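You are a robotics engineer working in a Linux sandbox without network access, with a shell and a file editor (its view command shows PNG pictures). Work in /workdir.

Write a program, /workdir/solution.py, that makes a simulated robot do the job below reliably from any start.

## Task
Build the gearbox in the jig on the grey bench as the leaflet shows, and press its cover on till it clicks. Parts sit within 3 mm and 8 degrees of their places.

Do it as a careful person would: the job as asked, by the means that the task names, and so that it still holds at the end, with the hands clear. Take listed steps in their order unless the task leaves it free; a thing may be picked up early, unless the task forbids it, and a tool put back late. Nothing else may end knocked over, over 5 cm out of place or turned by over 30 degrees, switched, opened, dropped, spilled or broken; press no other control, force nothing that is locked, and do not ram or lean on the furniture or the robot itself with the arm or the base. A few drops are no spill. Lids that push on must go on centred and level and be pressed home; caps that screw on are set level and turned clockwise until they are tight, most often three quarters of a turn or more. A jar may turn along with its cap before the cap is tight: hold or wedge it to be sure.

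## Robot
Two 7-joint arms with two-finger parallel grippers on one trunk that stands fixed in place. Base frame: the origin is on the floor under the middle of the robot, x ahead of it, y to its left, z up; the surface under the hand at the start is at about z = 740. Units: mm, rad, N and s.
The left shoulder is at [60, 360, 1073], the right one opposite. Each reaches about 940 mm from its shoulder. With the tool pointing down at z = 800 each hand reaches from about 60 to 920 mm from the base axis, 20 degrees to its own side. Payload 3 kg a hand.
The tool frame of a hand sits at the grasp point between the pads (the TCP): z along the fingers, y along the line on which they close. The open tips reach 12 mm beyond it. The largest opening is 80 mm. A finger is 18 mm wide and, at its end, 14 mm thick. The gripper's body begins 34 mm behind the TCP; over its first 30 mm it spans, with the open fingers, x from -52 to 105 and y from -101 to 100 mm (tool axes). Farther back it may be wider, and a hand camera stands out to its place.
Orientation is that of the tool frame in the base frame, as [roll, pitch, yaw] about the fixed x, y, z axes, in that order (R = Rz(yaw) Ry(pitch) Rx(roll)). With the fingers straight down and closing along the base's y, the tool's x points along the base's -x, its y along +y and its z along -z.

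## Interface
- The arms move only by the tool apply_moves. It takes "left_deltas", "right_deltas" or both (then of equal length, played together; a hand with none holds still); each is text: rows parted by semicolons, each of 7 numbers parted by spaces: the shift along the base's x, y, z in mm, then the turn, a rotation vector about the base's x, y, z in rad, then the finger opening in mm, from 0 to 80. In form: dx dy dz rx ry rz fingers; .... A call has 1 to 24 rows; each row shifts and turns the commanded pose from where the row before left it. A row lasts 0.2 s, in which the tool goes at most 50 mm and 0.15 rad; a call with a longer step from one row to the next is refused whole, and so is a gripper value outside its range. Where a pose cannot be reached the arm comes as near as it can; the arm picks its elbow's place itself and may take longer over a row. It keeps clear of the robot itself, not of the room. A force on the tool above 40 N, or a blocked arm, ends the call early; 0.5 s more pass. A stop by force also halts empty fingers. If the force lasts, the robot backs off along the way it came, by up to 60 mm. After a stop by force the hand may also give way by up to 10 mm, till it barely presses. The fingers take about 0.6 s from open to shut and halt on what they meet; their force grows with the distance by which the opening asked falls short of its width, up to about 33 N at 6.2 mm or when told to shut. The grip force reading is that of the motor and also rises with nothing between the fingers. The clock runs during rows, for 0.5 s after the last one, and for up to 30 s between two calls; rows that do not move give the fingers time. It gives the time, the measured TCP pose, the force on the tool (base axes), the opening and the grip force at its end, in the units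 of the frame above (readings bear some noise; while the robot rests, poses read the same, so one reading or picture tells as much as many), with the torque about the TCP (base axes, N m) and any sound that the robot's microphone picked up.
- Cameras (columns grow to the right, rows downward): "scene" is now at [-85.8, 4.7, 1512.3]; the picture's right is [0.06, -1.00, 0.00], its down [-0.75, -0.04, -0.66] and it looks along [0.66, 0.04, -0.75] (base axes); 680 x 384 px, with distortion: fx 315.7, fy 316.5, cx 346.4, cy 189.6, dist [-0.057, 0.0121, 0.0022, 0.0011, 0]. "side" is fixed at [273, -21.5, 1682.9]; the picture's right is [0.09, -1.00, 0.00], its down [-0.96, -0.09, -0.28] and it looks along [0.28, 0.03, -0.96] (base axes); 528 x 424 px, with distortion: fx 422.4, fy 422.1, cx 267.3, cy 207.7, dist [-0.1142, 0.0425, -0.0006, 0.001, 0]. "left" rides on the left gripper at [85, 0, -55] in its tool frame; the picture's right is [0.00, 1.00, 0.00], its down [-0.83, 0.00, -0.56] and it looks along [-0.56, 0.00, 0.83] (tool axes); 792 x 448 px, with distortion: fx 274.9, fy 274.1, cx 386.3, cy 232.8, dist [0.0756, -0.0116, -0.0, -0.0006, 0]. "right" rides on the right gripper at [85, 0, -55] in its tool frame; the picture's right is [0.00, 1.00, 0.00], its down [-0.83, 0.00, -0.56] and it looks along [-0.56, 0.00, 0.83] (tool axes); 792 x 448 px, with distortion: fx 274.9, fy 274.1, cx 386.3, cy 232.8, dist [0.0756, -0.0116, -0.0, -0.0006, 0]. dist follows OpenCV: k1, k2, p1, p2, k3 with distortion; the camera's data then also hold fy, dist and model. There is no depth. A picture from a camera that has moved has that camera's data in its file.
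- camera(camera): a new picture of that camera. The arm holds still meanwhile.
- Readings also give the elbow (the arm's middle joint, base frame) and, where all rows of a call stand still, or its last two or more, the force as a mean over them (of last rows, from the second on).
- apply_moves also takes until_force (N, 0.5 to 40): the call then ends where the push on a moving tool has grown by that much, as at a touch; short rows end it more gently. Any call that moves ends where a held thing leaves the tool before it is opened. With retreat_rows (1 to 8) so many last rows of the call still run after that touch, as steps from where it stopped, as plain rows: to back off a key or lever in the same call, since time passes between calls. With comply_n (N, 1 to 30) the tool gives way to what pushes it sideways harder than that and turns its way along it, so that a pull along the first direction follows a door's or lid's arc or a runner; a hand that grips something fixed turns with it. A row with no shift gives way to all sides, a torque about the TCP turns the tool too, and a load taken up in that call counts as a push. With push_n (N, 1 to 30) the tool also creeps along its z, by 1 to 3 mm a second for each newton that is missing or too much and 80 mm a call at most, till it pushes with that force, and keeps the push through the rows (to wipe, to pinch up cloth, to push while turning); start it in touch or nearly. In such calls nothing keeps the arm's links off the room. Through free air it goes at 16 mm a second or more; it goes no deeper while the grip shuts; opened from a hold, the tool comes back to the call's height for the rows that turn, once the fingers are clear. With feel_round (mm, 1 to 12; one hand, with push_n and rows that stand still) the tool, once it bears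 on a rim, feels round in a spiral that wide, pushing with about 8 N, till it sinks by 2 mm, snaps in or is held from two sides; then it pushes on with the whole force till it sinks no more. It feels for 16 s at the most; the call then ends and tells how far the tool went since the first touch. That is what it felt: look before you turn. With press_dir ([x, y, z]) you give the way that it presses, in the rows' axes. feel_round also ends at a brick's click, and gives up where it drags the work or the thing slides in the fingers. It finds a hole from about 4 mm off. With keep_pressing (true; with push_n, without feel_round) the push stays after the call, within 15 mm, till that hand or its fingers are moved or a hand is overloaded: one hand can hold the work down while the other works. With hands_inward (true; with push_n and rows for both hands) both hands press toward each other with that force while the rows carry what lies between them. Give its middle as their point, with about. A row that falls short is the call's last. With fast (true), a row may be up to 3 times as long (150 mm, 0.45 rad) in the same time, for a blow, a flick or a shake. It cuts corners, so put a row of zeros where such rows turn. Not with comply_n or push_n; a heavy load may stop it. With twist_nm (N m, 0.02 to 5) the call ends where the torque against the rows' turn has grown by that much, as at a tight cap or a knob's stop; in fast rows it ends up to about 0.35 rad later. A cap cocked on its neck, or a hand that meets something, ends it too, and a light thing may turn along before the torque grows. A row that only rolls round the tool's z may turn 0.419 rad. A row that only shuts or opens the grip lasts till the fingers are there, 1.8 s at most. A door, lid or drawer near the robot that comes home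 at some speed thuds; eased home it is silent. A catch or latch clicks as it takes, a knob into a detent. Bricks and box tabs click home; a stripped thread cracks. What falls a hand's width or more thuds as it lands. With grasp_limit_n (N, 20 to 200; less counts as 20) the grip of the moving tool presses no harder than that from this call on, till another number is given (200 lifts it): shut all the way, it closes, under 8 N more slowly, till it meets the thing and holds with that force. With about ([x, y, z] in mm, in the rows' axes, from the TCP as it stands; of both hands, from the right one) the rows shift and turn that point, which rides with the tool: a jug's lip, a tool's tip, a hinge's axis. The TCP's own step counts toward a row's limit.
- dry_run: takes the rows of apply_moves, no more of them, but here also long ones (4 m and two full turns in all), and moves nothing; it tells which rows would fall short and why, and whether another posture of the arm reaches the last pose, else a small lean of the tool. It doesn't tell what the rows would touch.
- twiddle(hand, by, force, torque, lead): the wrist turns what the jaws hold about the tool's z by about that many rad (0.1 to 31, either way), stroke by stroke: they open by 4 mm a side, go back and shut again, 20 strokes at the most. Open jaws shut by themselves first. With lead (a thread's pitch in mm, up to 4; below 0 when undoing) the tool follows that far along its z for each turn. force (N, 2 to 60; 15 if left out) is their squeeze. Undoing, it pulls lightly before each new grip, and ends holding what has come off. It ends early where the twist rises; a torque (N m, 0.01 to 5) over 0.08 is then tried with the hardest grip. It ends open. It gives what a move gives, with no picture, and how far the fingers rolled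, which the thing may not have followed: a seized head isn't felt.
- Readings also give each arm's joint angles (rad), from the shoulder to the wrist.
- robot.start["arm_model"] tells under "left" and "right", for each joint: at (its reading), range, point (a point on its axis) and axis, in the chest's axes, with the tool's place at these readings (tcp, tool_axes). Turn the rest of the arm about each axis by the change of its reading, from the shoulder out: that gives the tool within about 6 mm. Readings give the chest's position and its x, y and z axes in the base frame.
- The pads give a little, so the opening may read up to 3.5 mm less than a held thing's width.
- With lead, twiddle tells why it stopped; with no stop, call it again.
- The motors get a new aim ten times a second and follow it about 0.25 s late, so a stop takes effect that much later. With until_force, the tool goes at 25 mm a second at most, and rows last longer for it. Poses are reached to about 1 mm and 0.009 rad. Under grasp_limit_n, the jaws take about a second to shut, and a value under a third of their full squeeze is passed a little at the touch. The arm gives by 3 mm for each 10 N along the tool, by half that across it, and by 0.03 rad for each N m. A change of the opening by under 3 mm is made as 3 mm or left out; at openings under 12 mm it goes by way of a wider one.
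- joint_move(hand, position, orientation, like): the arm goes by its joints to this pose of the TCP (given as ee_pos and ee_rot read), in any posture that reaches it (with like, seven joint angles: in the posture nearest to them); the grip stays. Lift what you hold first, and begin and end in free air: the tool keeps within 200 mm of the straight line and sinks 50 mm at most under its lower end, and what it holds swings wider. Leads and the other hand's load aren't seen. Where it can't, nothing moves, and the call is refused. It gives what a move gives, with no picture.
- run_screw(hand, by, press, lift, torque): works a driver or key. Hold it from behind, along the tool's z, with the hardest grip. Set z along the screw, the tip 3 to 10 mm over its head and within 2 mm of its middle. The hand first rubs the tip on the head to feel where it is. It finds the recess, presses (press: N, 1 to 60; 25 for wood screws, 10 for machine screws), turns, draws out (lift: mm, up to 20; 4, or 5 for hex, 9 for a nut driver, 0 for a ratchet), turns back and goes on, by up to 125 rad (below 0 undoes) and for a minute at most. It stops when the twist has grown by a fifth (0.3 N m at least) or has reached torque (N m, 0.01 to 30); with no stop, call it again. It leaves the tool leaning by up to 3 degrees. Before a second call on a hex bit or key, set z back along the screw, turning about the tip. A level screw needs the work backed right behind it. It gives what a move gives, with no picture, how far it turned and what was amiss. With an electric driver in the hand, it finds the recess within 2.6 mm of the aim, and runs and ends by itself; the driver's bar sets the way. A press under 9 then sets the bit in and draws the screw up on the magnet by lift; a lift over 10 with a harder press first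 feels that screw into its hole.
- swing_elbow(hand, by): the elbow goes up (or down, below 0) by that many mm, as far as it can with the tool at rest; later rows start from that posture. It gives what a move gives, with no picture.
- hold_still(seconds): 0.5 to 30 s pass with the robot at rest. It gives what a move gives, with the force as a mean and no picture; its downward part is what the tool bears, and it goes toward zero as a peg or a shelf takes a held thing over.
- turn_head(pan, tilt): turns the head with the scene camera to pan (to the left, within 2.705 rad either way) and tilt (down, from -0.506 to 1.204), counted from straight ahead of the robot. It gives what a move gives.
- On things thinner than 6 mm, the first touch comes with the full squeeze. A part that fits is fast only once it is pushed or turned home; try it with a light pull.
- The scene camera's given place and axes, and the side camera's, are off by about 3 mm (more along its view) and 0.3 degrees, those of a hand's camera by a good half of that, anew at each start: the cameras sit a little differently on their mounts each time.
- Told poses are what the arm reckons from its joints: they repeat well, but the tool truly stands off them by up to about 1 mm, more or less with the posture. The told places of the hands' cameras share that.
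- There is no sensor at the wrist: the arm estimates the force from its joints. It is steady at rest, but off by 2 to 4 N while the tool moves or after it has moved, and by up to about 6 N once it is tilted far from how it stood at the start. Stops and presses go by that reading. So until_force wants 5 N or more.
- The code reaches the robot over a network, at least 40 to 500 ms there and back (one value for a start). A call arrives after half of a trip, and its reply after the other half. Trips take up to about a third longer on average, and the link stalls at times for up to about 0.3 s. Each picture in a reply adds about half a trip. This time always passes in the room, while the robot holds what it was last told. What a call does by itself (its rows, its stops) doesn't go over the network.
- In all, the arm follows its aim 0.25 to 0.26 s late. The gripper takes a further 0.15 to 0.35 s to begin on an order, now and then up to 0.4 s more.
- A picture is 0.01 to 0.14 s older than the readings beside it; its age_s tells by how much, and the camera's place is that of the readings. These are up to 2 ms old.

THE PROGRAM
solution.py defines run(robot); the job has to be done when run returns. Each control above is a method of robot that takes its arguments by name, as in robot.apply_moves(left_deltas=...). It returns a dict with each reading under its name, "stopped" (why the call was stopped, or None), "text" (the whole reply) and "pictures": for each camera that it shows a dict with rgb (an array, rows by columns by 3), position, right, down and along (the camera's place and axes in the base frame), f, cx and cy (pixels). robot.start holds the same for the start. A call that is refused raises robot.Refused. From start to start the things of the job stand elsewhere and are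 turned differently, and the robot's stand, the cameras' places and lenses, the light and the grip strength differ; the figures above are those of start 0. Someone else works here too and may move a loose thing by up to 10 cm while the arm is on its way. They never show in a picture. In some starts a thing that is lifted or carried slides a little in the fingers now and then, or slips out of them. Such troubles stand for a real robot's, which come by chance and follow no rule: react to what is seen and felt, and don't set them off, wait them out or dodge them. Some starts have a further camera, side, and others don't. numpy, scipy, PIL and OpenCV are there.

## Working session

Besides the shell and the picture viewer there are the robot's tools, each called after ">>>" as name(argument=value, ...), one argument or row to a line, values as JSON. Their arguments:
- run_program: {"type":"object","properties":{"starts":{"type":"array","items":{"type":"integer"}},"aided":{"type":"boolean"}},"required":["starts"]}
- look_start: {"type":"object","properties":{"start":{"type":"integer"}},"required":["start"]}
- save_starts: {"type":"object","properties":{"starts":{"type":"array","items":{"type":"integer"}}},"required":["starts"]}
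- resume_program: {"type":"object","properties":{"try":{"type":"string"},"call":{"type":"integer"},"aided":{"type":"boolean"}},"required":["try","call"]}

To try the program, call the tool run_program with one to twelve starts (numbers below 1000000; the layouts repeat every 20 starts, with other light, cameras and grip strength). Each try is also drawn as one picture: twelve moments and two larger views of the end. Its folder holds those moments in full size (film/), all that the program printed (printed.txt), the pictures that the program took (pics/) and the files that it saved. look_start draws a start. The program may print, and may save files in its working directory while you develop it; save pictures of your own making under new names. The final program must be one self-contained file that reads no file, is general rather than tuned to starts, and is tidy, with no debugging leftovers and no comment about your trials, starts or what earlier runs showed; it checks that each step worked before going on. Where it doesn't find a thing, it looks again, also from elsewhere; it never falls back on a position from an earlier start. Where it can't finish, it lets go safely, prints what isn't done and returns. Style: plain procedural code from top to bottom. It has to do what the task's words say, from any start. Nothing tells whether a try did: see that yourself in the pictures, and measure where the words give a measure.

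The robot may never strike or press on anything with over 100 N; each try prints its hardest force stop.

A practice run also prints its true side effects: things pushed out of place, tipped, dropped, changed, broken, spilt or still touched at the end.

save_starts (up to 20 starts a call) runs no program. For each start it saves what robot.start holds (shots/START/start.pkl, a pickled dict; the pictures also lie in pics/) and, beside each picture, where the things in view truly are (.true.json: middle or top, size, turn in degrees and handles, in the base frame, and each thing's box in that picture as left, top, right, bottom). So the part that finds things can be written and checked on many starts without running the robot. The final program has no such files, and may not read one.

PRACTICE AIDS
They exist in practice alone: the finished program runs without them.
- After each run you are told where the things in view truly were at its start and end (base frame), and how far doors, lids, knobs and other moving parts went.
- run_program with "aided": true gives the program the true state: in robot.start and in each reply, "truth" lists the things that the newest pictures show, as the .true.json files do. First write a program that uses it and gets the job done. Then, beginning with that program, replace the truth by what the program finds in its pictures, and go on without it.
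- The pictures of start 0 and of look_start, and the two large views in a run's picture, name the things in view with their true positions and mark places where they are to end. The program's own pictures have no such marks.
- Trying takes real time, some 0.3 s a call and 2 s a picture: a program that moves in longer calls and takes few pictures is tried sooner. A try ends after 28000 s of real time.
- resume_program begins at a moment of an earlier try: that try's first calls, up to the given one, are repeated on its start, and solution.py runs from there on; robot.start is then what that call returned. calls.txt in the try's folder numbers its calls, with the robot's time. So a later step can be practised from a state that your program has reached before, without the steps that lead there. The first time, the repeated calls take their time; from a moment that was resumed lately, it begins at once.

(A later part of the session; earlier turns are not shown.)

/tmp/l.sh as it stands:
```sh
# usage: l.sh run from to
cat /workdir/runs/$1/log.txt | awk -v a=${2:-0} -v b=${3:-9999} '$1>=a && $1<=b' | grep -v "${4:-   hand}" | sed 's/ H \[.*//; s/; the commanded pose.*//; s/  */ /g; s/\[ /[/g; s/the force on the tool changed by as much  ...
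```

```bash
cd /workdir; grep -h final runs/081*/log.txt; sh /tmp/l.sh 081_start131 | tail -120
```

```text
 499  642 final mot[0 0 0 1 0] cro[0 0 0 0 0] spu[-1  0  0  0  0] cam[0 0 0 0 0] plu[0 0 0 0 0] lev[0 1 1 1 0] cov[ 0  0 -1  0  0]
 514  800 final mot[0 0 0 0 0] cro[0 0 0 0 0] spu[0 0 0 1 0] cam[0 0 0 2 0] plu[0 0 0 0 0] lev[0 1 1 0 0] cov[ 0  0 -1  0  0]
 570  858 final mot[-1  0  0  0  0] cro[ 0  0  0 -1  0] spu[-1  1  0 -1  0] cam[0 1 0 1 0] plu[-1  0  0  0  0] lev[-1  1  1  0  0] cov[-1  0 -1  0  0]
 538  704 final mot[0 1 0 0 0] cro[0 0 0 0 0] spu[0 1 0 0 0] cam[0 1 0 0 0] plu[-1  0  0  0  0] lev[ 0  1  1 -1  0] cov[ 0  0 -1  0  0]
 641  774 final mot[-1  1  0 -1  0] cro[-2  0  0  0  0] spu[-1  1  0  1  0] cam[0 0 0 0 0] plu[-1  0  0  0  0] lev[-1  0  1  1  0] cov[-1  0 -1  0  0]
 489  608 final mot[ 0  0  0 -1  0] cro[ 0  0  0 -1  0] spu[0 0 0 0 0] cam[0 0 0 0 0] plu[ 0 -1  0  2  0] lev[-1  0  1  0  0] cov[ 0  0 -1  0  0]
 628  837 final mot[0 0 0 0 0] cro[0 0 0 0 0] spu[ 0  0  0 -1  0] cam[0 0 0 0 0] plu[0 0 0 0 0] lev[0 1 1 1 0] cov[ 0  0 -1  0  0]
 517  749 final mot[-1  0  0  0  0] cro[0 0 0 1 0] spu[-1  1  0  1  0] cam[0 0 0 1 0] plu[-2  0  0  0  0] lev[0 1 1 0 0] cov[-1  0 -1  0  0]
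 674  829 final mot[0 0 0 0 0] cro[ 0 -1  0  1  0] spu[0 0 0 0 0] cam[ 0 -1  0  0  0] plu[ 0 -1  0  2  0] lev[0 0 1 1 0] cov[ 0 -1 -1  0  0]
 536  632 final mot[ 0 -1  0  0  0] cro[ 0 -1  0 -1  0] spu[0 0 0 0 0] cam[ 0 -1  0  0  0] plu[-1 -4  0  0  0] lev[0 0 1 0 0] cov[ 1 -1 -1  0  0]
 679  885 final mot[-1  0  0 -1  0] cro[ 0 -1  0  0  0] spu[ 0 -1  0 -1  0] cam[ 0 -1  0 -1  0] plu[ 0 -1  0  0  0] lev[-1  0  1  0  0] cov[ 0 -1 -1 -1  0]
 861 1467 final mot[-1 -1  0  0  0] cro[0 0 0 0 0] spu[ 0  0  0 -1  0] cam[0 0 0 0 0] plu[  1  -4   0   0 111] lev[  8  45  -9 -89  25] cov[215   9 -21  -6   0]
 7 10 .. calibrate ['left'] 0.9692227
 13 17 .. calibrate ['right'] 0.92814726
 37 42 leaflet [array([-2.5, -210.4, -1.1, 209.6]), array([151.3, -856.3, 99.1, -439.6])]
 37 42 ready [] 2
 52 93 look motor left ['0.67', '0.63'] at [699.9 174.8 747.3]  T[0.7 0.3 0.7] y-172 t0
 54 93 plan motor left seat c0.0 (20, 26) take [701.9 175.1 757.3] y-171 p0 r0 put [664.9 69.8 773. ] y-90 p0 r0 drop 6.2
 89 139 look motor left ['0.93'] SEAT [-0.7 -0.5 -0.3 0.3 0.1 0.1] T[-0.1 0.1 0.3] y-90 t0
 97 148 look crown gear left ['0.98'] at [599.7 125.6 745. ]  T[0.3 0.4 0. ] y139 t22
 99 148 plan crown gear left RELAY c17.0 (13.8, 19.8) take [596.5 122. 757. ] y-131 p0 r0 put [561.2 30. 756.5] y0 p24 r0 drop -10.7
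 134 194 look crown gear left ['0.92'] at [549.8 31.3 744.5]  T[0.2 0.7 0.5] y-93 t44
 136 194 plan crown gear left seat c0.3 (2.2, 8.2) take [549.2 29.1 761.2] y-76 p0 r21 put [669.8 46. 778.1] y-89 p0 r0 drop 4.0
 170 234 look crown gear left ['0.95'] SEAT [0.4 0.7 0.4 -1.6 -0. -0.3] T[-0.2 -0.5 -0.5] y-90 t22
 184 250 look spur gear left ['1.03'] at [624.5 247.3 760.1]  T[0.5 -0.3 -0.1] y-90 t0
 186 250 plan spur gear left seat c5.8 (2.3, 8.3) take [620.7 242.8 774.8] y-89 p0 r1 put [661.2 35.4 777.5] y-90 p0 r0 drop 5.0
 210 279 look spur gear left ['0.88'] SEAT [-0.1 0.4 0.3 0.4 -0.1 -1.8] T[0. -0.3 -0.4] y-91 t22
 218 288 look cam gear left ['0.92'] at [624.9 163.4 759.9]  T[0.1 -0.4 0.1] y-90 t0
 220 288 plan cam gear left RELAY c17.5 (11.7, 17.7) take [618.6 163.4 769.9] y0 p0 r0 put [545.7 30. 756.3] y0 p0 r0 drop -11.8
 229 299 !!  {} stopped in row 3 (left hand): the held thing left the tool
 229 300 .. travel ['left', 'cam gear'] False
 247 321 look cam gear left ['0.06', '0.87'] at [637.9 178.2 749.7]  T[0.1 -0.2 0.3] y-124 t24
 253 331 look cam gear left ['0.90'] at [637.9 178. 749.6]  T[0.1 -0. 0.4] y-124 t24
 255 331 plan cam gear left seat c1.4 (12.2, 24.5) take [641.1 180.2 762.7] y-128 p-23 r-11 put [663. 29.4 775.3] y-90 p0 r0 drop 4.0
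 282 364 look cam gear left ['1.01'] SEAT [0.7 0.1 0.1 1.2 -0.1 -0.6] T[0.4 0.2 -0. ] y-91 t22
 296 379 look plunger left ['1.00'] at [624.7 -109.9 756.7]  T[0.3 -0. 0.3] y90 t0
 298 379 plan plunger left seat c1.7 (7.5, 13.5) take [624.7 -107.6 768.2] y-90 p-1 r0 put [664.6 -2.9 773. ] y-90 p0 r0 drop 7.5
 320 404 !!  {} stopped in row 2 (left hand): the held thing left the tool
 320 405 .. settle ['left'] False
 334 421 look plunger left ['0.90'] SEAT [-0.7 3.5 0.4 -117.4 0.1 -0.8] T[0.2 -0.4 -0.6] y90 t111
 334 421 NO PLAN plunger
 339 440 .. nudge ['plunger'] True
 347 451 look plunger left ['0.05'] at [646.7 -5.7 754.1]  T[14.3 -0.2 -0.1] y90 t111
 347 451 .. look_at ['plunger', 'left'] False
 374 497 look plunger right ['0.98'] SEAT [-0.4 4.1 1. -117.4 -0.9 -1. ] T[-0.2 -0.2 -0.9] y90 t111
 374 497 .. search ['plunger'] True
 381 512 look plunger left ['0.95'] SEAT [-0.2 3.5 0.6 -117.4 -0.4 -1.1] T[0.1 -0.4 -0.8] y90 t111
 381 512 NO PLAN plunger
 386 530 .. nudge ['plunger'] True
 394 541 look plunger left ['0.51'] SEAT [-3. 13.2 -1.7 -1.8 173.3 -0.5] T[9.8 1.9 1.3] y90 t111
 394 541 .. look_at ['plunger', 'left'] False
 421 586 look plunger right ['0.99'] SEAT [-0.3 3.7 0.9 -117.4 -1.2 -1. ] T[-0.1 -0.3 -0.9] y90 t111
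 421 586 .. search ['plunger'] True
 428 602 look plunger left ['0.94'] SEAT [-0.6 3.5 0.4 -117.4 0.1 -0.8] T[0.1 -0.4 -0.7] y90 t111
 428 602 NO PLAN plunger
 437 630 .. nudge ['plunger'] True
 445 646 look plunger left ['0.48'] SEAT [-3. 13.5 -1.2 -1.9 173. -0.3] T[10. 1.9 1.5] y90 t111
 445 646 .. look_at ['plunger', 'left'] False
 474 697 look plunger right ['1.00'] SEAT [-0.2 4. 1. -117.4 -0.3 -1. ] T[-0.1 -0.4 -1.1] y90 t111
 474 697 .. search ['plunger'] True
 481 712 look plunger left ['0.96'] SEAT [-0.4 3.5 0.5 -117.4 -0.2 -0.6] T[0.1 -0.4 -0.5] y90 t111
 481 712 NO PLAN plunger
 487 735 .. nudge ['plunger'] True
 496 750 look plunger left ['0.40'] SEAT [-5.3 13.6 -0.2 -1.3 174. -0.3] T[10.3 4.3 0.1] y90 t111
 496 750 .. look_at ['plunger', 'left'] False
 525 798 look plunger right ['0.99'] SEAT [-0.2 4. 1. -117.3 -0. -0.5] T[-0. -0.6 -1.1] y90 t111
 525 798 .. search ['plunger'] True
 532 814 look plunger left ['0.93'] SEAT [-0.6 3.5 0.5 -117.3 -0.2 -1. ] T[0. -0.3 -0.6] y90 t111
 532 814 NO PLAN plunger
 537 831 .. nudge ['plunger'] True
 545 842 look plunger left ['0.45'] SEAT [-5.1 13.4 -1.7 1.2 120.6 133.1] T[10. 4.4 1.7] y90 t111
 545 842 .. look_at ['plunger', 'left'] False
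 574 891 look plunger right ['0.98'] SEAT [-0.2 4. 1.1 -117.3 -0.7 -0.6] T[0. -0.4 -0.9] y90 t111
 574 891 .. search ['plunger'] True
 581 906 look plunger left ['0.93'] SEAT [-0.2 3.4 0.7 -117.3 -0.4 -1.5] T[0.1 -0.4 -0.9] y90 t111
 581 906 NO PLAN plunger
 586 925 .. nudge ['plunger'] True
 594 938 look plunger left ['0.48'] SEAT [-4.3 13.6 -0.4 -1.5 174.1 -0.5] T[10.2 3.5 0.2] y90 t111
 594 938 .. look_at ['plunger', 'left'] False
 621 982 look plunger right ['0.99'] SEAT [-0.4 3.9 0.8 -117.3 -0.7 -0.8] T[-0.4 -0.3 -0.6] y90 t111
 621 982 .. search ['plunger'] True
 628 997 look plunger left ['0.97'] SEAT [-0.5 3.5 0.5 -117.3 -0.2 -1. ] T[0.1 -0.4 -0.6] y90 t111
 628 997 NO PLAN plunger
 634 1020 .. nudge ['plunger'] True
 641 1033 look plunger left ['0.43'] at [651.1 -12.6 752.8]  T[9.9 6.7 1.2] y90 t111
 641 1033 .. look_at ['plunger', 'left'] False
 670 1079 look plunger right ['0.95'] SEAT [-0.3 4.2 1.3 -117.2 -2.4 -1.6] T[0.1 -0.2 -1.1] y90 t111
 670 1079 .. search ['plunger'] True
 677 1095 look plunger left ['0.97'] SEAT [-0.3 3.4 0.6 -117.3 -0.3 -1.2] T[0.1 -0.5 -0.6] y90 t111
 677 1095 NO PLAN plunger
 686 1123 .. nudge ['plunger'] True
 694 1140 look plunger left ['0.43'] SEAT [-5.8 13.6 -1.3 -84.3 5.4 5.7] T[10.2 5.3 1.3] y90 t111
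 694 1140 .. look_at ['plunger', 'left'] False
 723 1186 look plunger right ['0.96'] SEAT [-0.3 4.1 1.2 -117.3 -1. -1. ] T[-0. -0.3 -1. ] y90 t111
 723 1186 .. search ['plunger'] True
 730 1202 look plunger left ['0.93'] SEAT [-0.3 3.6 0.5 -117.3 -0. -0.9] T[-0. -0.4 -0.7] y90 t111
 730 1202 NO PLAN plunger
 735 1220 .. nudge ['plunger'] True
 743 1231 look plunger left ['0.58'] SEAT [-6.3 13.2 -1.1 -1.7 173.6 -0.2] T[10. 5.5 1. ] y90 t111
 743 1231 NO PLAN plunger
 748 1248 .. nudge ['plunger'] True
 759 1263 look plunger left ['0.05'] at [637. -11.7 756. ]  T[24. 5.8 -2. ] y90 t111
 759 1263 .. look_at ['plunger', 'left'] False
 786 1306 look plunger right ['1.00'] SEAT [-0.3 4. 1. -117.3 -0.8 -1.2] T[-0.1 -0.3 -0.8] y90 t111
 786 1306 .. search ['plunger'] True
 795 1323 look plunger left ['0.95'] SEAT [-0.6 3.6 0.4 -117.3 0.1 -0.5] T[0. -0.4 -0.4] y90 t111
 795 1323 NO PLAN plunger
 800 1340 .. nudge ['plunger'] True
 808 1351 look plunger left ['0.42'] SEAT [2.8 13.2 -2.3 179.1 -1.9 -13.9] T[9.7 -3.9 2.1] y90 t111
 808 1351 .. look_at ['plunger', 'left'] False
 837 1405 look plunger right ['1.01'] SEAT [-0.3 3.9 0.7 179.7 0.7 -0.5] T[-0.1 -0.4 -0.8] y90 t111
 837 1405 .. search ['plunger'] True
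 844 1420 look plunger left ['0.97'] SEAT [-0.4 3.5 0.5 -117.3 -0.4 -1.1] T[0.2 -0.6 -0.5] y90 t111
 844 1420 NO PLAN plunger
 851 1445 .. nudge ['plunger'] True
 859 1460 look plunger left ['0.45'] SEAT [-2.2 13.4 -1.4 -0.9 175. -0.5] T[10.1 1.2 1. ] y90 t111
 859 1460 .. look_at ['plunger', 'left'] False
 861 1467 final mot[-1 -1 0 0 0] cro[0 0 0 0 0] spu[0 0 0 -1 0] cam[0 0 0 0 0] plu[1 -4 0 0 111] lev[8 45 -9 -89 25] cov[215 9 -21 -6 0]
 861 1467 end 2065
```

```bash
cd /workdir; wc -l dev/*.py; cat dev/task.py
```

```text
    40 dev/bundle.py
    61 dev/bundle2.py
   354 dev/core.py
    34 dev/data.py
    53 dev/dbg.py
    39 dev/e1.py
    18 dev/e2.py
    17 dev/e3.py
    31 dev/e4.py
    18 dev/e5.py
    29 dev/e6.py
    20 dev/e7.py
   210 dev/find.py
    13 dev/fix.py
    30 dev/geo.py
    59 dev/lib0.py
    80 dev/log.py
    18 dev/mont.py
   223 dev/motion.py
   329 dev/plan.py
    92 dev/shape.py
    12 dev/show.py
   374 dev/task.py
    25 dev/tune.py
    33 dev/viz.py
     5 dev/x.py
    24 dev/x0.py
  2241 total


# ---------------------------------------------------------------- knowing where things are

SURVEYS = ((560, 0), (630, 45), (440, -30))


def middle_of(name, frame):
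    corners = corners_of(MODELS[name])
    return carry(frame, (corners.min(axis=0) + corners.max(axis=0)) / 2)


def yaw_of(frame):
    """The turn of a tool pose about the upright, as upright() counts it."""
    return heading(frame[:3, 1]) - 90


def housing_yaw(hand):
    """The turn at which the hand works along the housing."""
    along = heading(state["housing"][:3, 0])
    return min(along, along + 180, key=lambda yaw: abs(wrist_angle(hand, upright(*state["housing"][:3, 3], yaw))))


def candidates(name, views):
    """The poses at which a survey may show the part, best first, leaving out what is known to be something else."""
    others = [piece for piece in known_things(name) if piece["colour"] not in ("tan", "black")]
    others += placed(state["leaflets"], shift(-3))
    others += [block("", *np.add.outer(place, (-15, 15))) for place in state["mistaken"]]
    found = find_part(name, views, WORK_MIDDLE, WORK_REACH, known_things(name))
    return [frame for frame, share in found
            if share > 0.3 and distances(middle_of(name, frame), others) > 2 and frame[0, 3] > state["edge"]]


def get_ready():
    """Calibrates the hands' cameras and finds the leaflets, the jig and the parts."""
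    for hand, side in (("left", 1), ("right", -1)):
        go(hand, upright(400, side * 420, 1000))
    for hand, side in (("left", 1), ("right", -1)):
        for y in (420, 340, 260):
            if go(hand, upright(400, side * y, 850)) and calibrate(hand) > 0.4:
                break
        park(hand)
    head_view = look_from_head(-0.15, 0.8)
    state["edge"] = find_bench_edge(head_view)
    for x, offset in SURVEYS:
        views = survey(x, offset)
        state["leaflets"] = [piece for frame in find_leaflets(head_view, views) for piece in placed(LEAFLET, frame @ shift(-3))]
        housing, share = find_kit(views)
        if share > 0.2:
            break
    else:
        return False
    state.update(jig=housing, housing=housing)
    for name in reversed(MODELS):
        for frame in candidates(name, views)[:1]:
            state["parts"][name] = frame
    state["clutter"] = find_clutter(views, obstacles())
    return True


def in_housing(name):
    return name in state["parts"] and distances(
        middle_of(name, state["parts"][name]), placed(HOUSING, state["housing"])) < 12


def fit_housing(hand, views):
    """Notes where this hand sees the open housing. The parts in it keep their places in it."""
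    before = state["housing"]
    around = placed(JIG, before) + [piece for name, frame in state["parts"].items() for piece in placed(MODELS[name], frame)]
    frame, share = fit(HOUSING, before, views, (3, 3, 3, 0.05, 0.05, 1), around=around, spacing=1)
    if share < 0.4 or np.any(np.abs(difference(state["jig"], frame)[:3]) > (6, 6, 3)):
        return False
    for name in list(filter(in_housing, MODELS)):
        state["parts"][name] = frame @ inverse(before) @ state["parts"][name]
    state.update(housing=frame, measured_by=hand)
    return True


def measure_housing(name, hand):
    """Measures the housing, which has some play in the jig, with the hand that is to put the part into it."""
    if state["measured_by"] != hand:
        views = look_round(hand, (state["housing"] @ SEATS[name])[:3, 3], housing_yaw(hand))
        if len(views) > 1:
            fit_housing(hand, views)


def look_at(name, hand, yaw):
    """Looks closely where the part is thought to be. Notes its pose, or forgets it if the part isn't there."""
    model = MODELS[name]
    for _ in range(3):
        views = look_round(hand, middle_of(name, state["parts"][name]), yaw)
        if len(views) < 2:
            yaw = 0 if yaw else 45
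            continue
        if in_housing(name) and not in_housing("cover"):
            fit_housing(hand, views)
        guess, known = state["parts"][name], known_things(name)
        spot = middle_of(name, guess)
        tilt = 0.3 if lies_flat(name, spot, known) else 4
        frame = fit(model, guess, views, (3, 3, 3, 2 * tilt, 2 * tilt, 8), (6, 4, 2.5), known)[0]
        frame, share = fit(model, frame, views, (2, 2, 2, tilt, tilt, 4), (3, 2, 2), known, 0.4)
        frame, share = completed(name, frame, share, views, known)
        found = [(frame, share + 0.05)]
        if share < 0.8:
            reach = np.ptp(corners_of(model), axis=0).max() / 2 + 40
            found += find_part(name, views, spot[:2], (reach, reach), known)
        frame, share = max(found, key=lambda result: result[1] - np.linalg.norm(middle_of(name, result[0]) - spot) / 400)
        note(name, hand, views, found, guess)
        if share < (0.42 if name == "motor" else 0.52):
            break
        state["parts"][name] = frame
        state["clutter"] = [piece for piece in state["clutter"] if distances(middle_of(name, frame), [piece]) > 0]
        if np.linalg.norm(middle_of(name, frame) - spot) < 15:
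            return True
    del state["parts"][name]
    return False


def nearer_hand(frame):
    return "left" if frame[1, 3] > 0 else "right"


def search(name):
    """Looks for the part all over the bench."""
    for x, offset in SURVEYS:
        for frame in candidates(name, survey(x, offset))[:3]:
            state["parts"][name] = frame
            if look_at(name, nearer_hand(frame), 0):
                return True
    return False


def seated(name, leniency=1.0):
    """Whether the part was last seen, or put, well within the tolerance of its seat."""
    error = difference(state["housing"] @ SEATS[name], state["parts"][name]) / leniency
    turned = np.degrees(np.linalg.norm(error[3:]))
    return np.linalg.norm(error[:3]) < 2 and turned < (8 if name == "lever" else 5.5)


def cover_lies_square():
    """Whether both ends of the cover were last seen where it rests on the housing before it is pressed."""
    ends = np.array([(-55, 0, 0), (55, 0, 0)])
    seen = carry(inverse(state["housing"]) @ state["parts"]["cover"], ends)
    return np.all(np.abs(seen - ends - (0, 0, 1.2)) < (2, 2.2, 1.6))


# ---------------------------------------------------------------- handling the parts

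def reachable_plan(name, preferred):
    for _ in range(8):
        plan = choose(name, preferred, in_housing(name))
        if plan is None:
            break
        use(plan["hand"])
        short = [plan[key] for key in ("take", "put") if not in_reach(plan["hand"], plan[key])]
        if not short:
            return plan
        state["doubts"] += [(plan["hand"], frame, np.inf) for frame in short]
    return None


def in_hand(name, hand, held):
    """How far the part is seen from where it should be before the hand (mm), and how well it is seen."""
    frame = tool(hand) @ held
    view, known = look(hand), known_things(name)
    seen, share = fit(MODELS[name], frame, [view], (1.5, 0.3, 1.5, 0.3, 0.3, 0.3), around=known, spacing=0.4)
    note_hand(name, hand, view, frame, seen, share)
    if len(outline(MODELS[name], frame, view, known, 1)[0]) < TELLING_OUTLINE:
        return 0.0, 1.0
    sight = unit(middle_of(name, frame) - view["camera"][:3, 3])
    return np.linalg.norm(np.cross(middle_of(name, seen) - middle_of(name, frame), sight)), share


def sits_true(name, plan, held):
    """Whether the part sits in the fingers well enough for where it is to go."""
    return in_hand(name, plan["hand"], held)[0] < plan["slack"] or not plan["seats"]


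def take(name, plan):
    """Grips and lifts the part. Returns its frame in the tool's axes, or None if the hand is empty."""
    hand, (width, wide) = plan["hand"], plan["gaps"]
    beside = plan["take"] @ shift(plan["aside"])
    hover = beside @ shift(z=-16)
    grip(hand, wide)
    if not travel(hand, hover):
        return None
    off, share = in_hand(name, hand, inverse(tool(hand)) @ state["parts"][name])
    if share < 0.2 or off > 2:
        return None
    within = np.array([0.45, 0.25, 0.3]) + plan["sink"] / 2
    if not (go(hand, beside, until_force=10) and settle(hand, shift(z=-plan["sink"]), plan["take"], within)):
        go(hand, hover, pace=8)
        return None
    grip(hand, max(0.0, width - (4 if name in ("motor", "cover") else 3)))
    miss = difference(plan["take"], tool(hand))
    held = shift(-miss[0], 0, -miss[2]) @ inverse(plan["held"])
    if holding(hand, width) and sits_true(name, plan, held):
        go(hand, shift(z=18) @ tool(hand), pace=6)
        if holding(hand, width):
            return held
    let_go(hand, wide)
    return None


def let_go(hand, gap):
    grip(hand, min(80.0, max(gap, opening(hand) + 4)))
    go(hand, shift(z=18) @ tool(hand), pace=8)


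def feel_for_bay(hand, held):
    """Feels the motor into its bay, which is barely longer. The end wall stops it higher up than the cradle does."""
    seat, along = state["housing"] @ SEATS["motor"], -0.1
    for _ in range(8):
        if not settle(hand, held, seat @ shift(along, 0, 11.5), (0.2, 0.4, 0.5)):
            break
        go(hand, shift(z=-7) @ state["aim"][hand], until_force=5, pace=1.5)
        height = difference(seat, tool(hand) @ held)[2]
        if height < 6.2:
            return True
        along += 0.4 if height > 8.6 else -0.4
        go(hand, shift(z=11.5 - height) @ tool(hand), pace=4)
    return False


def lower_to_seat(name, hand, held, goal):
    """Brings the part to where it is to be let go. Returns whether it got there unhindered."""
    if name == "motor":
        return feel_for_bay(hand, held)
    if name == "cover":
        seen, share = fit(MODELS[name], tool(hand) @ held, [look(hand)], (2, 0.3, 2, 0.3, 1, 0.3), around=known_things(name))
        held = inverse(tool(hand)) @ seen if share > 0.7 else held
    for _ in range(3):
        if (settle(hand, held, shift(z=5) @ goal, (0.8, 0.4, 1)) and go(hand, shift(z=-5) @ state["aim"][hand], until_force=8)
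                and settle(hand, held, goal, (0.4, 0.2, 0.5))):
            return True
        go(hand, shift(z=12) @ goal @ inverse(held), pace=6)
    return False


def put(name, plan, held):
    """Carries the part to its place, lowers it and lets go.

    A part that has slid in the fingers or won't go in is laid aside. Where the way is barred, it goes back to where it lay.
    """
    hand, (width, wide) = plan["hand"], plan["gaps"]
    goal = plan["put"] @ inverse(plan["held"])
    if travel(hand, shift(z=12) @ goal @ inverse(held), name):
        if not plan["seats"]:
            go(hand, goal @ inverse(held), until_force=8)
        elif not (sits_true(name, plan, held) and lower_to_seat(name, hand, held, goal)):
            state["measured_by"] = None
            aside = way_to_lay(name, hand, plan, free_spots(name), np.inf)[1]
            return put(name, dict(plan, put=plan["take"] if aside is None else aside, seats=False), held)
    elif holding(hand, width) and travel(hand, shift(z=12) @ plan["take"], name):
        go(hand, plan["take"], until_force=5)
    frame = tool(hand) @ held
    if plan["seats"] and np.linalg.norm(frame[:3, 3] - goal[:3, 3]) < 8:
        frame = state["housing"] @ SEATS[name]
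    state["parts"][name] = shift(z=min(0.0, RIM - frame[2, 3])) @ frame
    let_go(hand, wide)


def nudge(name):
    """Moves a part that can't be gripped toward the open. Returns whether there was a way to try."""
    stroke = choose_nudge(name)
    if stroke is None:
        return False
    hand, start, end = stroke
    state["doubts"].append((hand, start, 5))
    use(hand)
    grip(hand, 0)
    if travel(hand, shift(z=15) @ start) and go(hand, start, until_force=10, pace=3):
        go(hand, end, until_force=8, pace=3)
        state["parts"][name] = shift(*(tool(hand) - start)[:3, 3] / 2) @ state["parts"][name]
    go(hand, shift(z=20) @ tool(hand), pace=8)
    return True


def bring(name, done):
    """Moves the part toward its seat, by way of a free spot where need be, till a close look finds that done."""
    hand, misses = state["hand"], 0
    for attempt in range(24):
        if name not in state["parts"] and not search(name):
            return False
        plan = None if done(name) else reachable_plan(name, hand)
        if plan:
            hand = plan["hand"]
            if plan["seats"] and not in_housing(name):
                measure_housing(name, hand)
        elif not in_housing(name):
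            hand = nearer_hand(state["parts"][name])
        if not look_at(name, hand, yaw_of(plan["take"]) if plan else housing_yaw(hand)):
            continue
        if done(name):
            state["measured_by"] = None
            return True
        plan = reachable_plan(name, hand)
        note_plan(name, plan)
        if plan is None and done is seated and seated(name, 1.45):
            return True
        if (plan is None or misses * (plan["cost"] + 26) > (300 if in_housing(name) else 75)) and nudge(name):
            misses = 0
            continue
        if plan is None:
            if in_housing(name):
                return False
            state["mistaken"].append(middle_of(name, state["parts"].pop(name)))
        elif plan["hand"] == hand and (state["measured_by"] == hand or not plan["seats"]):
            state["doubts"].append((hand, plan["take"], 1.5))
            plan["slack"] = (0.9 if "gear" in name else 1.2) + attempt / 8
            held = take(name, plan)
            misses = misses + 1 if held is None else 0
            if held is not None:
                put(name, plan, held)
        else:
            hand = plan["hand"]
    return False


def clicked():
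    return "snap" in state["sounds"] or "click" in state["sounds"]


def press_cover():
    """Presses the middle of the cover with the shut fingers. Returns whether it was heard to snap home."""
    hand = state["hand"]
    above = upright(*carry(state["parts"]["cover"], (-3, 0, TIP + 16)), housing_yaw(hand))
    grip(hand, 0)
    if not travel(hand, above):
        return False
    state["sounds"] = ""
    go(hand, shift(z=-12) @ above, until_force=5)
    note_press(hand, 5)
    for force in (15, 25, 30):
        if not clicked():
            play(hand, [[0] * 7] * 6, push_n=force)
            note_press(hand, force)
    go(hand, shift(z=20) @ above)
    return clicked()


def build():
    """Does the job. Returns what is left undone, if anything."""
    if not get_ready():
        return "the jig was not found"
    inner = [name for name in MODELS if name != "cover"]
    for names in [inner + inner] + [inner] * 4:
        for name in names:
            if not bring(name, seated):
                return "the %s is not in its place" % name
        if not bring("cover", in_housing):
            return "the cover is not on the housing"
        if cover_lies_square() and press_cover():
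            return None
        if not bring("cover", lambda name: not in_housing(name)):
            break
    return "the cover has not clicked"


def run(robot):
    state.clear()
    state.update(robot=robot, readings=robot.start, gap={"left": 80.0, "right": 80.0}, mount={}, parts={}, leaflets=[],
                 edge=100, clutter=[], mistaken=[], doubts=[], measured_by=None, hand="left", sounds="", random=np.random.default_rng(0))
    state["aim"] = {hand: tool(hand) for hand in SHOULDERS}
    try:
        undone = build()
    except robot.Refused as refusal:
        undone = "the robot refused a move (%s)" % refusal
    for hand in SHOULDERS:
        if state["readings"][hand + "_finger_force"] > 5 and opening(hand) > 0.5:
            go(hand, shift(z=BENCH - tool(hand)[2, 3]) @ tool(hand), until_force=5)
            let_go(hand, opening(hand) + 8)
        park(hand)
    print("Not finished: " + undone + "." if undone else "The gearbox is built and its cover has clicked.")
```

```bash
cd /workdir; cat dev/core.py
```

```text
from contextlib import suppress
from functools import lru_cache
from itertools import product, takewhile

import cv2
import numpy as np
from scipy import ndimage
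from scipy.spatial import ConvexHull
from scipy.spatial.transform import Rotation


# ---------------------------------------------------------------- frames

def shift(x=0.0, y=0.0, z=0.0):
    frame = np.eye(4)
    frame[:3, 3] = x, y, z
    return frame


def spin(vector):
    frame = np.eye(4)
    frame[:3, :3] = Rotation.from_rotvec(vector).as_matrix()
    return frame


@lru_cache(maxsize=2000)
def turn(axis, degrees):
    return spin(np.radians(degrees) * np.eye(3)["xyz".index(axis)])


def inverse(frame):
    return np.linalg.inv(frame)


def carry(frame, points):
    return np.asarray(points, float) @ frame[:3, :3].T + frame[:3, 3]


def nudged(frame, step):
    """The frame shifted by step[:3] (mm) and turned by step[3:] (rad) in its own axes."""
    return frame @ shift(*step[:3]) @ spin(step[3:])


def difference(frame, other):
    """The step that nudges frame to other."""
    between = inverse(frame) @ other
    return np.r_[between[:3, 3], Rotation.from_matrix(between[:3, :3]).as_rotvec()]


def unit(vectors):
    return vectors / np.maximum(np.linalg.norm(vectors, axis=-1, keepdims=True), 1e-9)


def heading(vector):
    return np.degrees(np.arctan2(vector[1], vector[0]))


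# ---------------------------------------------------------------- shapes

def solid(colour, corners):
    """A convex piece of a model. Pieces without a colour only hide what is behind them."""
    hull = ConvexHull(corners)
    return {"colour": colour, "corners": corners[np.sort(hull.vertices)], "planes": np.unique(hull.equations.round(6), axis=0)}


def block(colour, xs, ys, zs):
    return solid(colour, np.array([[x, y, z] for x in xs for y in ys for z in zs], float))


def rod(colour, axis, ends, radius, flat=99.0, sides=20):
    angles = (np.arange(sides) + 0.5) * 2 * np.pi / sides
    corners = np.array([[end, radius * np.cos(a), np.clip(radius * np.sin(a), -flat, flat)]
                        for end in ends for a in angles])
    return solid(colour, corners if axis == "x" else corners[:, [1, 0, 2]])


def gear(colour, *wheels):
    return [rod(colour, "y", ends, radius) for ends, radius in wheels] + [rod("steel", "y", (-10, 10), 0.75, sides=8)]


def placed(model, frame):
    """The model's pieces, moved by frame."""
    back = inverse(frame)
    return [{"colour": piece["colour"], "corners": carry(frame, piece["corners"]), "planes": piece["planes"] @ back}
            for piece in model]


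def corners_of(model):
    return np.vstack([piece["corners"] for piece in model])


def lowest(model, frame):
    return carry(frame, corners_of(model))[:, 2].min()


def distances(points, pieces):
    """How far each point lies outside the nearest of the pieces; below 0 it is inside."""
    return np.min([(points @ piece["planes"][:, :3].T + piece["planes"][:, 3]).max(axis=-1) for piece in pieces], axis=0)


def both_sides(colour, xs, ys, zs):
    return [block(colour, xs, side * np.array(ys), zs) for side in (1, -1)]


MODELS = {
    "motor": [rod("blue", "x", (-14.9, -10.7), 10, 7.5, 32), rod("steel", "x", (-10.7, 9.7), 10, 7.5, 32),
              rod("steel", "x", (12, 16), 2.6, sides=12)],
    "crown gear": gear("yellow", ((4.0, 6.2), 6.9), ((-5.3, 4.0), 3.2)),
    "spur gear": gear("blue", ((-4.7, -2.4), 4.9), ((-7.5, -4.7), 2.4)),
    "cam gear": gear("green", ((-7.6, -5.1), 5.85), ((-5.1, -1.5), 3.1), ((-1.5, 4.6), 4.0)),
    "plunger": [rod("white", "x", (-15, 0), 3.95), block("white", (0, 3.9), (-3.6, 3.6), (-3.7, 3.5)),
                block("white", (3.9, 12), (-3.45, 3.45), (-3.7, -1)), block("white", (12, 14.8), (-3.45, 3.45), (-3.7, 2.7))],
    "lever": [rod("black", "y", (-3.2, 3.2), 3.65), block("black", (-8.5, 18.6), (-1.75, 1.75), (-1.75, 1.75)),
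              block("black", (14.3, 18.6), (-1.75, 1.75), (0, 7.9)),
              block("black", (-1.8, 1.8), (-1.75, 1.75), (-9.4, 0))],
    "cover": [block("orange", (-54.9, 17.2), (-12, 12), (0, 8.5)),
              solid("orange", np.array([[x, side * y, z] for x in (10, 54.9) for side in (1, -1)
                                        for y, z in ((9.4, 0), (9.4, 4.6), (7, 8.3), (3.5, 9.4))]))],
}

# The housing's frame lies in the middle of its rim: x toward the narrow end, z up. The seats and the kit count from it.
SEATS = {"motor": shift(-37.6, 0, -3.2), "crown gear": shift(-17.5, 0, -2.2), "spur gear": shift(-9, 0, -2.2),
         "cam gear": shift(-0.5, 0, -2.2), "plunger": shift(36, 0, -6) @ turn("z", 180),
         "lever": shift(12.6, 5.2, -3), "cover": shift()}
HOUSING = [block("orange", (-54.8, 17.3), (-11.8, 11.8), (-12, 0)), block("orange", (0, 54.8), (-9.2, 9.2), (-12, 0))]
WALLS = (both_sides("orange", (-54.8, 17.4), (10.8, 12), (-12, 0)) + both_sides("orange", (-26, 17), (8.5, 9.5), (-12, 0))
         + both_sides("orange", (17.4, 54.8), (8.1, 9.4), (-12, 0))
         + [block("orange", (-54.8, 17.3), (-12, 12), (-12, -11)), block("orange", (0, 54.8), (-9.4, 9.4), (-12, -11)),
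            block("orange", (-54.8, -53.6), (-12, 12), (-12, 0)), block("orange", (53.6, 54.8), (-9.4, 9.4), (-12, 0))])
JIG = ([block("tan", (-77, 77), (-30, 30), (-20, -12))]
       + both_sides("tan", (-63, 18), (12.5, 21), (-12, -4)) + both_sides("tan", (18, 63), (10, 21), (-12, -4))
       + [block("tan", end * np.array((55.5, 63)), (-21, 21), (-12, -4)) for end in (1, -1)]
       + [block("", end * np.array((52, 56)), (-5.5, 5.5), (-12, 0.2)) for end in (1, -1)])
RACK_SLOTS = np.array([(x, -40, 0) for x in (-217, -175, -133)])
GEAR_RACK = [block("black", (-245, -105), (-60, -20), (-20, -17))] + [
    block("black", (x - 4, x + 4), (y - 0.6, y + 0.6), (-17, 1.8)) for x in RACK_SLOTS[:, 0] for y in (-49, -31)]
HOLDERS = [block("tan", *sides) for sides in (
    ((110, 220), (-60, -20), (-20, -17)), ((128, 152), (-43, -37), (-17, -6.7)), ((178, 189), (-45, -35), (-17, 0)),
    ((195, 201), (-44, -36), (-17, 0)), ((115, 215), (53, 67), (-20, -17)), ((121, 129), (43, 77), (-20, -10)),
    ((201, 209), (43, 77), (-20, -10)))]
KIT = JIG + GEAR_RACK + HOLDERS

# A leaflet's frame lies in the middle of its foot, with x pointing behind it.
LEAFLET = [solid("paper", np.array([[x, y, z] for y in (-210, 210) for x, z in ((0, 5), (131, 264), (193, 5))], float))]
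BENCH = 740.0
RIM = BENCH + 20


# ---------------------------------------------------------------- cameras

DOWN = turn("y", 180)
TIP = 12.0
MOUNT = shift(85, 0, -55) @ turn("y", -34.2) @ turn("z", 90)

# Straight edges of a finger's black pad as its hand's camera sees them; y counts from the pad's face.
PAD_EDGES = [((8.9, 8.0, 9.33), (8.9, 2.0, 9.33)), ((-7.22, 0.06, 10.85), (-8.78, 0.33, 9.31)),
             ((-8.76, -0.09, 1.85), (-8.85, 0.04, -4.15)), ((-8.76, 1.25, -5.53), (-8.23, 6.75, -5.95)),
             ((-5.87, 7.92, -6.05), (4.62, 7.89, -6.11)), ((8.87, 9.34, -2.83), (8.75, 9.36, 7.26))]


def project(view, points):
    local = carry(view["from_world"], points)
    depth = np.maximum(local[..., 2], 1.0)
    x, y = local[..., 0] / depth, local[..., 1] / depth
    k1, k2, p1, p2, k3 = view["dist"]
    r2 = np.minimum(x * x + y * y, 4.0)
    k = 1 + r2 * (k1 + r2 * (k2 + r2 * k3))
    return np.stack([view["f"] * (x * k + 2 * p1 * x * y + p2 * (r2 + 2 * x * x)) + view["cx"],
                     view["fy"] * (y * k + p1 * (r2 + 2 * y * y) + 2 * p2 * x * y) + view["cy"]], -1)


def in_picture(view, pixels, margin=3):
    rows, columns = view["rgb"].shape[:2]
    return np.all((pixels >= margin) & (pixels < [columns - margin, rows - margin]), axis=-1)


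def sample(image, pixels):
    pixels = pixels.astype(np.float32)
    return cv2.remap(image, pixels[..., 0], pixels[..., 1], cv2.INTER_CUBIC)


def fingers(gap):
    return (both_sides("", (-9.3, 9.3), (gap / 2 - 0.2, gap / 2 + 14), (-6.3, 11.4))
            + both_sides("", (-11, 11), (gap / 2 + 4, gap / 2 + 28), (-34, -6.3)))


def make_view(picture, camera, blockers=()):
    view = {key: picture[key] for key in ("rgb", "f", "fy", "cx", "cy", "dist")}
    view.update(camera=camera, from_world=inverse(camera), blockers=list(blockers), maps={})
    return view


COLOUR_WEIGHTS = {"blue": (-1, 0, 1), "green": (-0.5, 1, -0.5), "yellow": (0.5, 0.5, -1), "orange": (1, -1, 0),
                  "black": (-1 / 3, -1 / 3, -1 / 3), "white": (0, 0, 1), "steel": (1 / 3, 1 / 3, 1 / 3),
                  "paper": (1 / 3, 1 / 3, 1 / 3), "tan": (0.5, 0.5, -1), "not blue": (1, 0, -1)}


def colour_map(view, colour):
    """A picture that is brighter on things of this colour than around them."""
    if colour not in view["maps"]:
        rgb = view["rgb"].astype(np.float32)
        if colour in ("not orange", "not tan"):
            red, other = rgb[..., 0], rgb[..., 1 if colour == "not orange" else 2]
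            view["maps"][colour] = 450 * (other - red) / (red + other + 200)
        else:
            view["maps"][colour] = rgb @ np.array(COLOUR_WEIGHTS[colour], np.float32)
    return view["maps"][colour]


def contrast(inner, outer):
    """The colour map that best tells a thing from what lies behind it."""
    if outer == "orange" or (inner, outer) in (("steel", "blue"), ("white", "tan")):
        return "not " + outer
    return inner


def find_edges(image, pixels, normals, reach, rises_too=False):
    """Where the image drops most along each normal: the offsets in pixels, and the drops."""
    steps = np.arange(-reach - 1.5, reach + 1.6, 0.5)
    line = pixels[:, None] + steps[None, :, None] * normals[:, None]
    across = normals[:, None, ::-1] * [-1, 1]
    profile = sum(sample(image, line + k * across) for k in (-1, 0, 1)) / 3
    drop = (profile[:, :-4] + profile[:, 1:-3] - profile[:, 3:-1] - profile[:, 4:]) / 2
    drop = np.abs(drop) if rises_too else drop
    steps = steps[2:-2]
    best = np.argmax((drop * np.exp(-0.5 * (steps / (1.2 * reach)) ** 2))[:, 1:-1], axis=1) + 1
    before, peak, after = (drop[np.arange(len(pixels)), best + k] for k in (-1, 0, 1))
    fine = np.clip(0.5 * (before - after) / np.minimum(before - 2 * peak + after, -1e-6), -1, 1)
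    return steps[best] + 0.5 * fine, peak


def first_hits(pieces, origin, rays):
    """The index of the piece that each ray meets first, or -1, and the normal of the face that it meets."""
    nearest, which, normals = np.full(len(rays), np.inf), np.full(len(rays), -1), np.zeros((len(rays), 3))
    for index, piece in enumerate(pieces):
        planes = piece["planes"]
        slope = rays @ planes[:, :3].T
        reach = -(planes[:, :3] @ origin + planes[:, 3]) / np.where(np.abs(slope) < 1e-12, 1e-12, slope)
        entries = np.where(slope < 0, reach, -np.inf)
        enter = entries.max(axis=1)
        hit = (enter < np.where(slope >= 0, reach, np.inf).min(axis=1)) & (enter > 0) & (enter < nearest)
        nearest[hit], which[hit], normals[hit] = enter[hit], index, planes[entries[hit].argmax(axis=1), :3]
    return which, normals


def outline(model, frame, view, around, spacing):
    """Points along the model's visible outline: places, normals in the picture, colours inside and outside."""
    pieces = placed(model, frame) + view["blockers"] + list(around)
    eye = view["camera"][:3, 3]
    starts, ends, owners = [], [], []
    for index, piece in enumerate(pieces[:len(model)]):
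        if piece["colour"]:
            ring = cv2.convexHull(project(view, piece["corners"]).astype(np.float32), returnPoints=False).ravel()
            starts.append(piece["corners"][ring])
            ends.append(piece["corners"][np.roll(ring, -1)])
            owners += [index] * len(ring)
    starts, ends, owners = np.vstack(starts), np.vstack(ends), np.array(owners)
    lengths = np.linalg.norm(ends - starts, axis=1)
    marks = np.arange(spacing / 2, lengths.sum(), spacing)
    edge = np.searchsorted(np.cumsum(lengths), marks)
    along = unit(ends - starts)[edge]
    points = ends[edge] - along * (np.cumsum(lengths)[edge] - marks)[:, None]
    owners = owners[edge]
    middles = np.array([piece["corners"].mean(axis=0) for piece in pieces[:len(model)]])
    outward = unit(np.cross(along, points - eye))
    outward *= np.sign(np.sum(outward * (points - middles[owners]), axis=1))[:, None]
    inside, beside, beyond = first_hits(
        pieces, eye, np.vstack([points + step * outward - eye for step in (-0.05, 0.1, 0.6)]))[0].reshape(3, -1)
    colours = np.array([piece["colour"] for piece in pieces] + [""])
    pixels = project(view, points)
    keep = ((inside == owners) & (colours[beside] != colours[owners]) & (colours[beside] == colours[beyond])
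            & in_picture(view, pixels))
    normals = unit(project(view, points + 0.01 * along) - pixels)[:, ::-1] * [-1, 1]
    normals *= np.sign(np.sum(normals * (project(view, points + 0.01 * outward) - pixels), axis=1))[:, None]
    return points[keep], normals[keep], colours[owners][keep], colours[beside][keep]


def edge_misfits(model, frame, view, around, reach, spacing):
    """For each outline point: how far off its edge is seen (px), how sure that is, and how a nudge moves it."""
    points, normals, inner, outer = outline(model, frame, view, around, spacing)
    pixels = project(view, points)
    misfits, weights = np.zeros(len(points)), np.zeros(len(points))
    for colour, other in set(zip(inner, outer)):
        chosen = (inner == colour) & (outer == other)
        kind = contrast(colour, other)
        misfits[chosen], drops = find_edges(colour_map(view, kind), pixels[chosen], normals[chosen], reach, kind == "steel")
        if kind == "black":
            drops *= np.clip(110 / (10 + sample(colour_map(view, "steel"), pixels[None, chosen])[0]), 1, 2)
        weights[chosen] = np.clip((drops - 5) / 12, 0, 1)
    local = carry(inverse(frame), points)
    slopes = np.stack([np.sum(normals * (project(view, carry(nudged(frame, step), local)) - pixels), axis=1) / 1e-3
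                       for step in 1e-3 * np.eye(6)], axis=1)
    return misfits, weights, slopes


# A picture has to show so many mm of a thing's outline to count in full.
TELLING_OUTLINE = 35


def fit(model, guess, views, leeway, reaches=(6, 4, 2.5, 2, 2), around=(), spacing=0.6, start=None):
    """Lays the model's outline on the edges in the views.

    leeway: how far the frame may differ from the guess along (mm) and about (degrees) its own axes.
    Returns the frame and the share of the outline that lies on edges.
    """
    stiffness = np.diag(1 / (np.array(leeway, float) * np.r_[1, 1, 1, np.radians([1, 1, 1])]) ** 2)
    frame, share = guess if start is None else start, 0.0
    for reach in reaches:
        misfits, weights, slopes = map(np.concatenate, zip(*[
            edge_misfits(model, frame, view, around, reach, spacing) for view in views]))
        if len(misfits) < 8:
            return frame, 0.0
        drift, step = difference(guess, frame), np.zeros(6)
        for width in (reach, reach / 2, reach / 4):
            trust = weights / (1 + ((misfits - slopes @ step) / width) ** 2)
            step = np.linalg.solve(slopes.T * trust @ slopes + stiffness, slopes.T * trust @ misfits - stiffness @ drift)
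        frame = nudged(frame, step)
        on_edges = weights * (np.abs(misfits - slopes @ step) < 1.25)
        share = on_edges.sum() / max(len(on_edges), len(views) * TELLING_OUTLINE / spacing)
    return frame, share


def pad_misfits(picture, mount, gap, reach):
    """How far the pads' edges are seen off their expected places, how sure that is, and how a nudge moves them."""
    view = make_view(picture, mount)
    starts, ends = (np.array(PAD_EDGES)[:, k] + [0, gap / 2, 0] for k in (0, 1))
    points = np.vstack(np.linspace(starts, ends, 7))
    along = np.tile(ends - starts, (7, 1))
    points, along = np.vstack([points, points * [1, -1, 1]]), np.vstack([-along, along * [1, -1, 1]])
    pixels = project(view, points)
    normals = unit(project(view, points + 0.001 * along) - pixels)[:, ::-1] * [1, -1]
    misfits, drops = find_edges(colour_map(view, "black"), pixels, normals, reach)
    slopes = np.stack([np.sum(normals * (project(make_view(picture, nudged(mount, step)), points) - pixels), axis=1)
                       for step in 1e-3 * np.eye(6)], axis=1) / 1e-3
    return misfits, np.clip((drops - 5) / 15, 0, 1), slopes


def fit_mount(shots):
    """The camera's true place on the hand, from pictures of the fingers at known openings, and how well it fits."""
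    stiffness = np.diag(0.1 / np.r_[2, 2, 5, np.radians([0.3, 0.3, 0.3])] ** 2)
    results = []
    for depth in (0, -5, 5):
        mount = MOUNT @ shift(z=depth)
        for reach in (10, 7, 4, 2, 2):
            misfits, weights, slopes = map(np.concatenate, zip(*[
                pad_misfits(picture, mount, gap, reach) for picture, gap in shots]))
            drift, step = difference(MOUNT, mount), np.zeros(6)
            for width in (reach, reach / 2, reach / 5):
                trust = weights / (1 + ((misfits - slopes @ step) / width) ** 2)
                step = np.linalg.solve(slopes.T * trust @ slopes + stiffness,
                                       slopes.T * trust @ misfits - stiffness @ drift)
            mount = nudged(mount, step)
        results.append((mount, np.mean(weights * (np.abs(misfits) < 0.6))))
    return max(results, key=lambda result: result[1])
```

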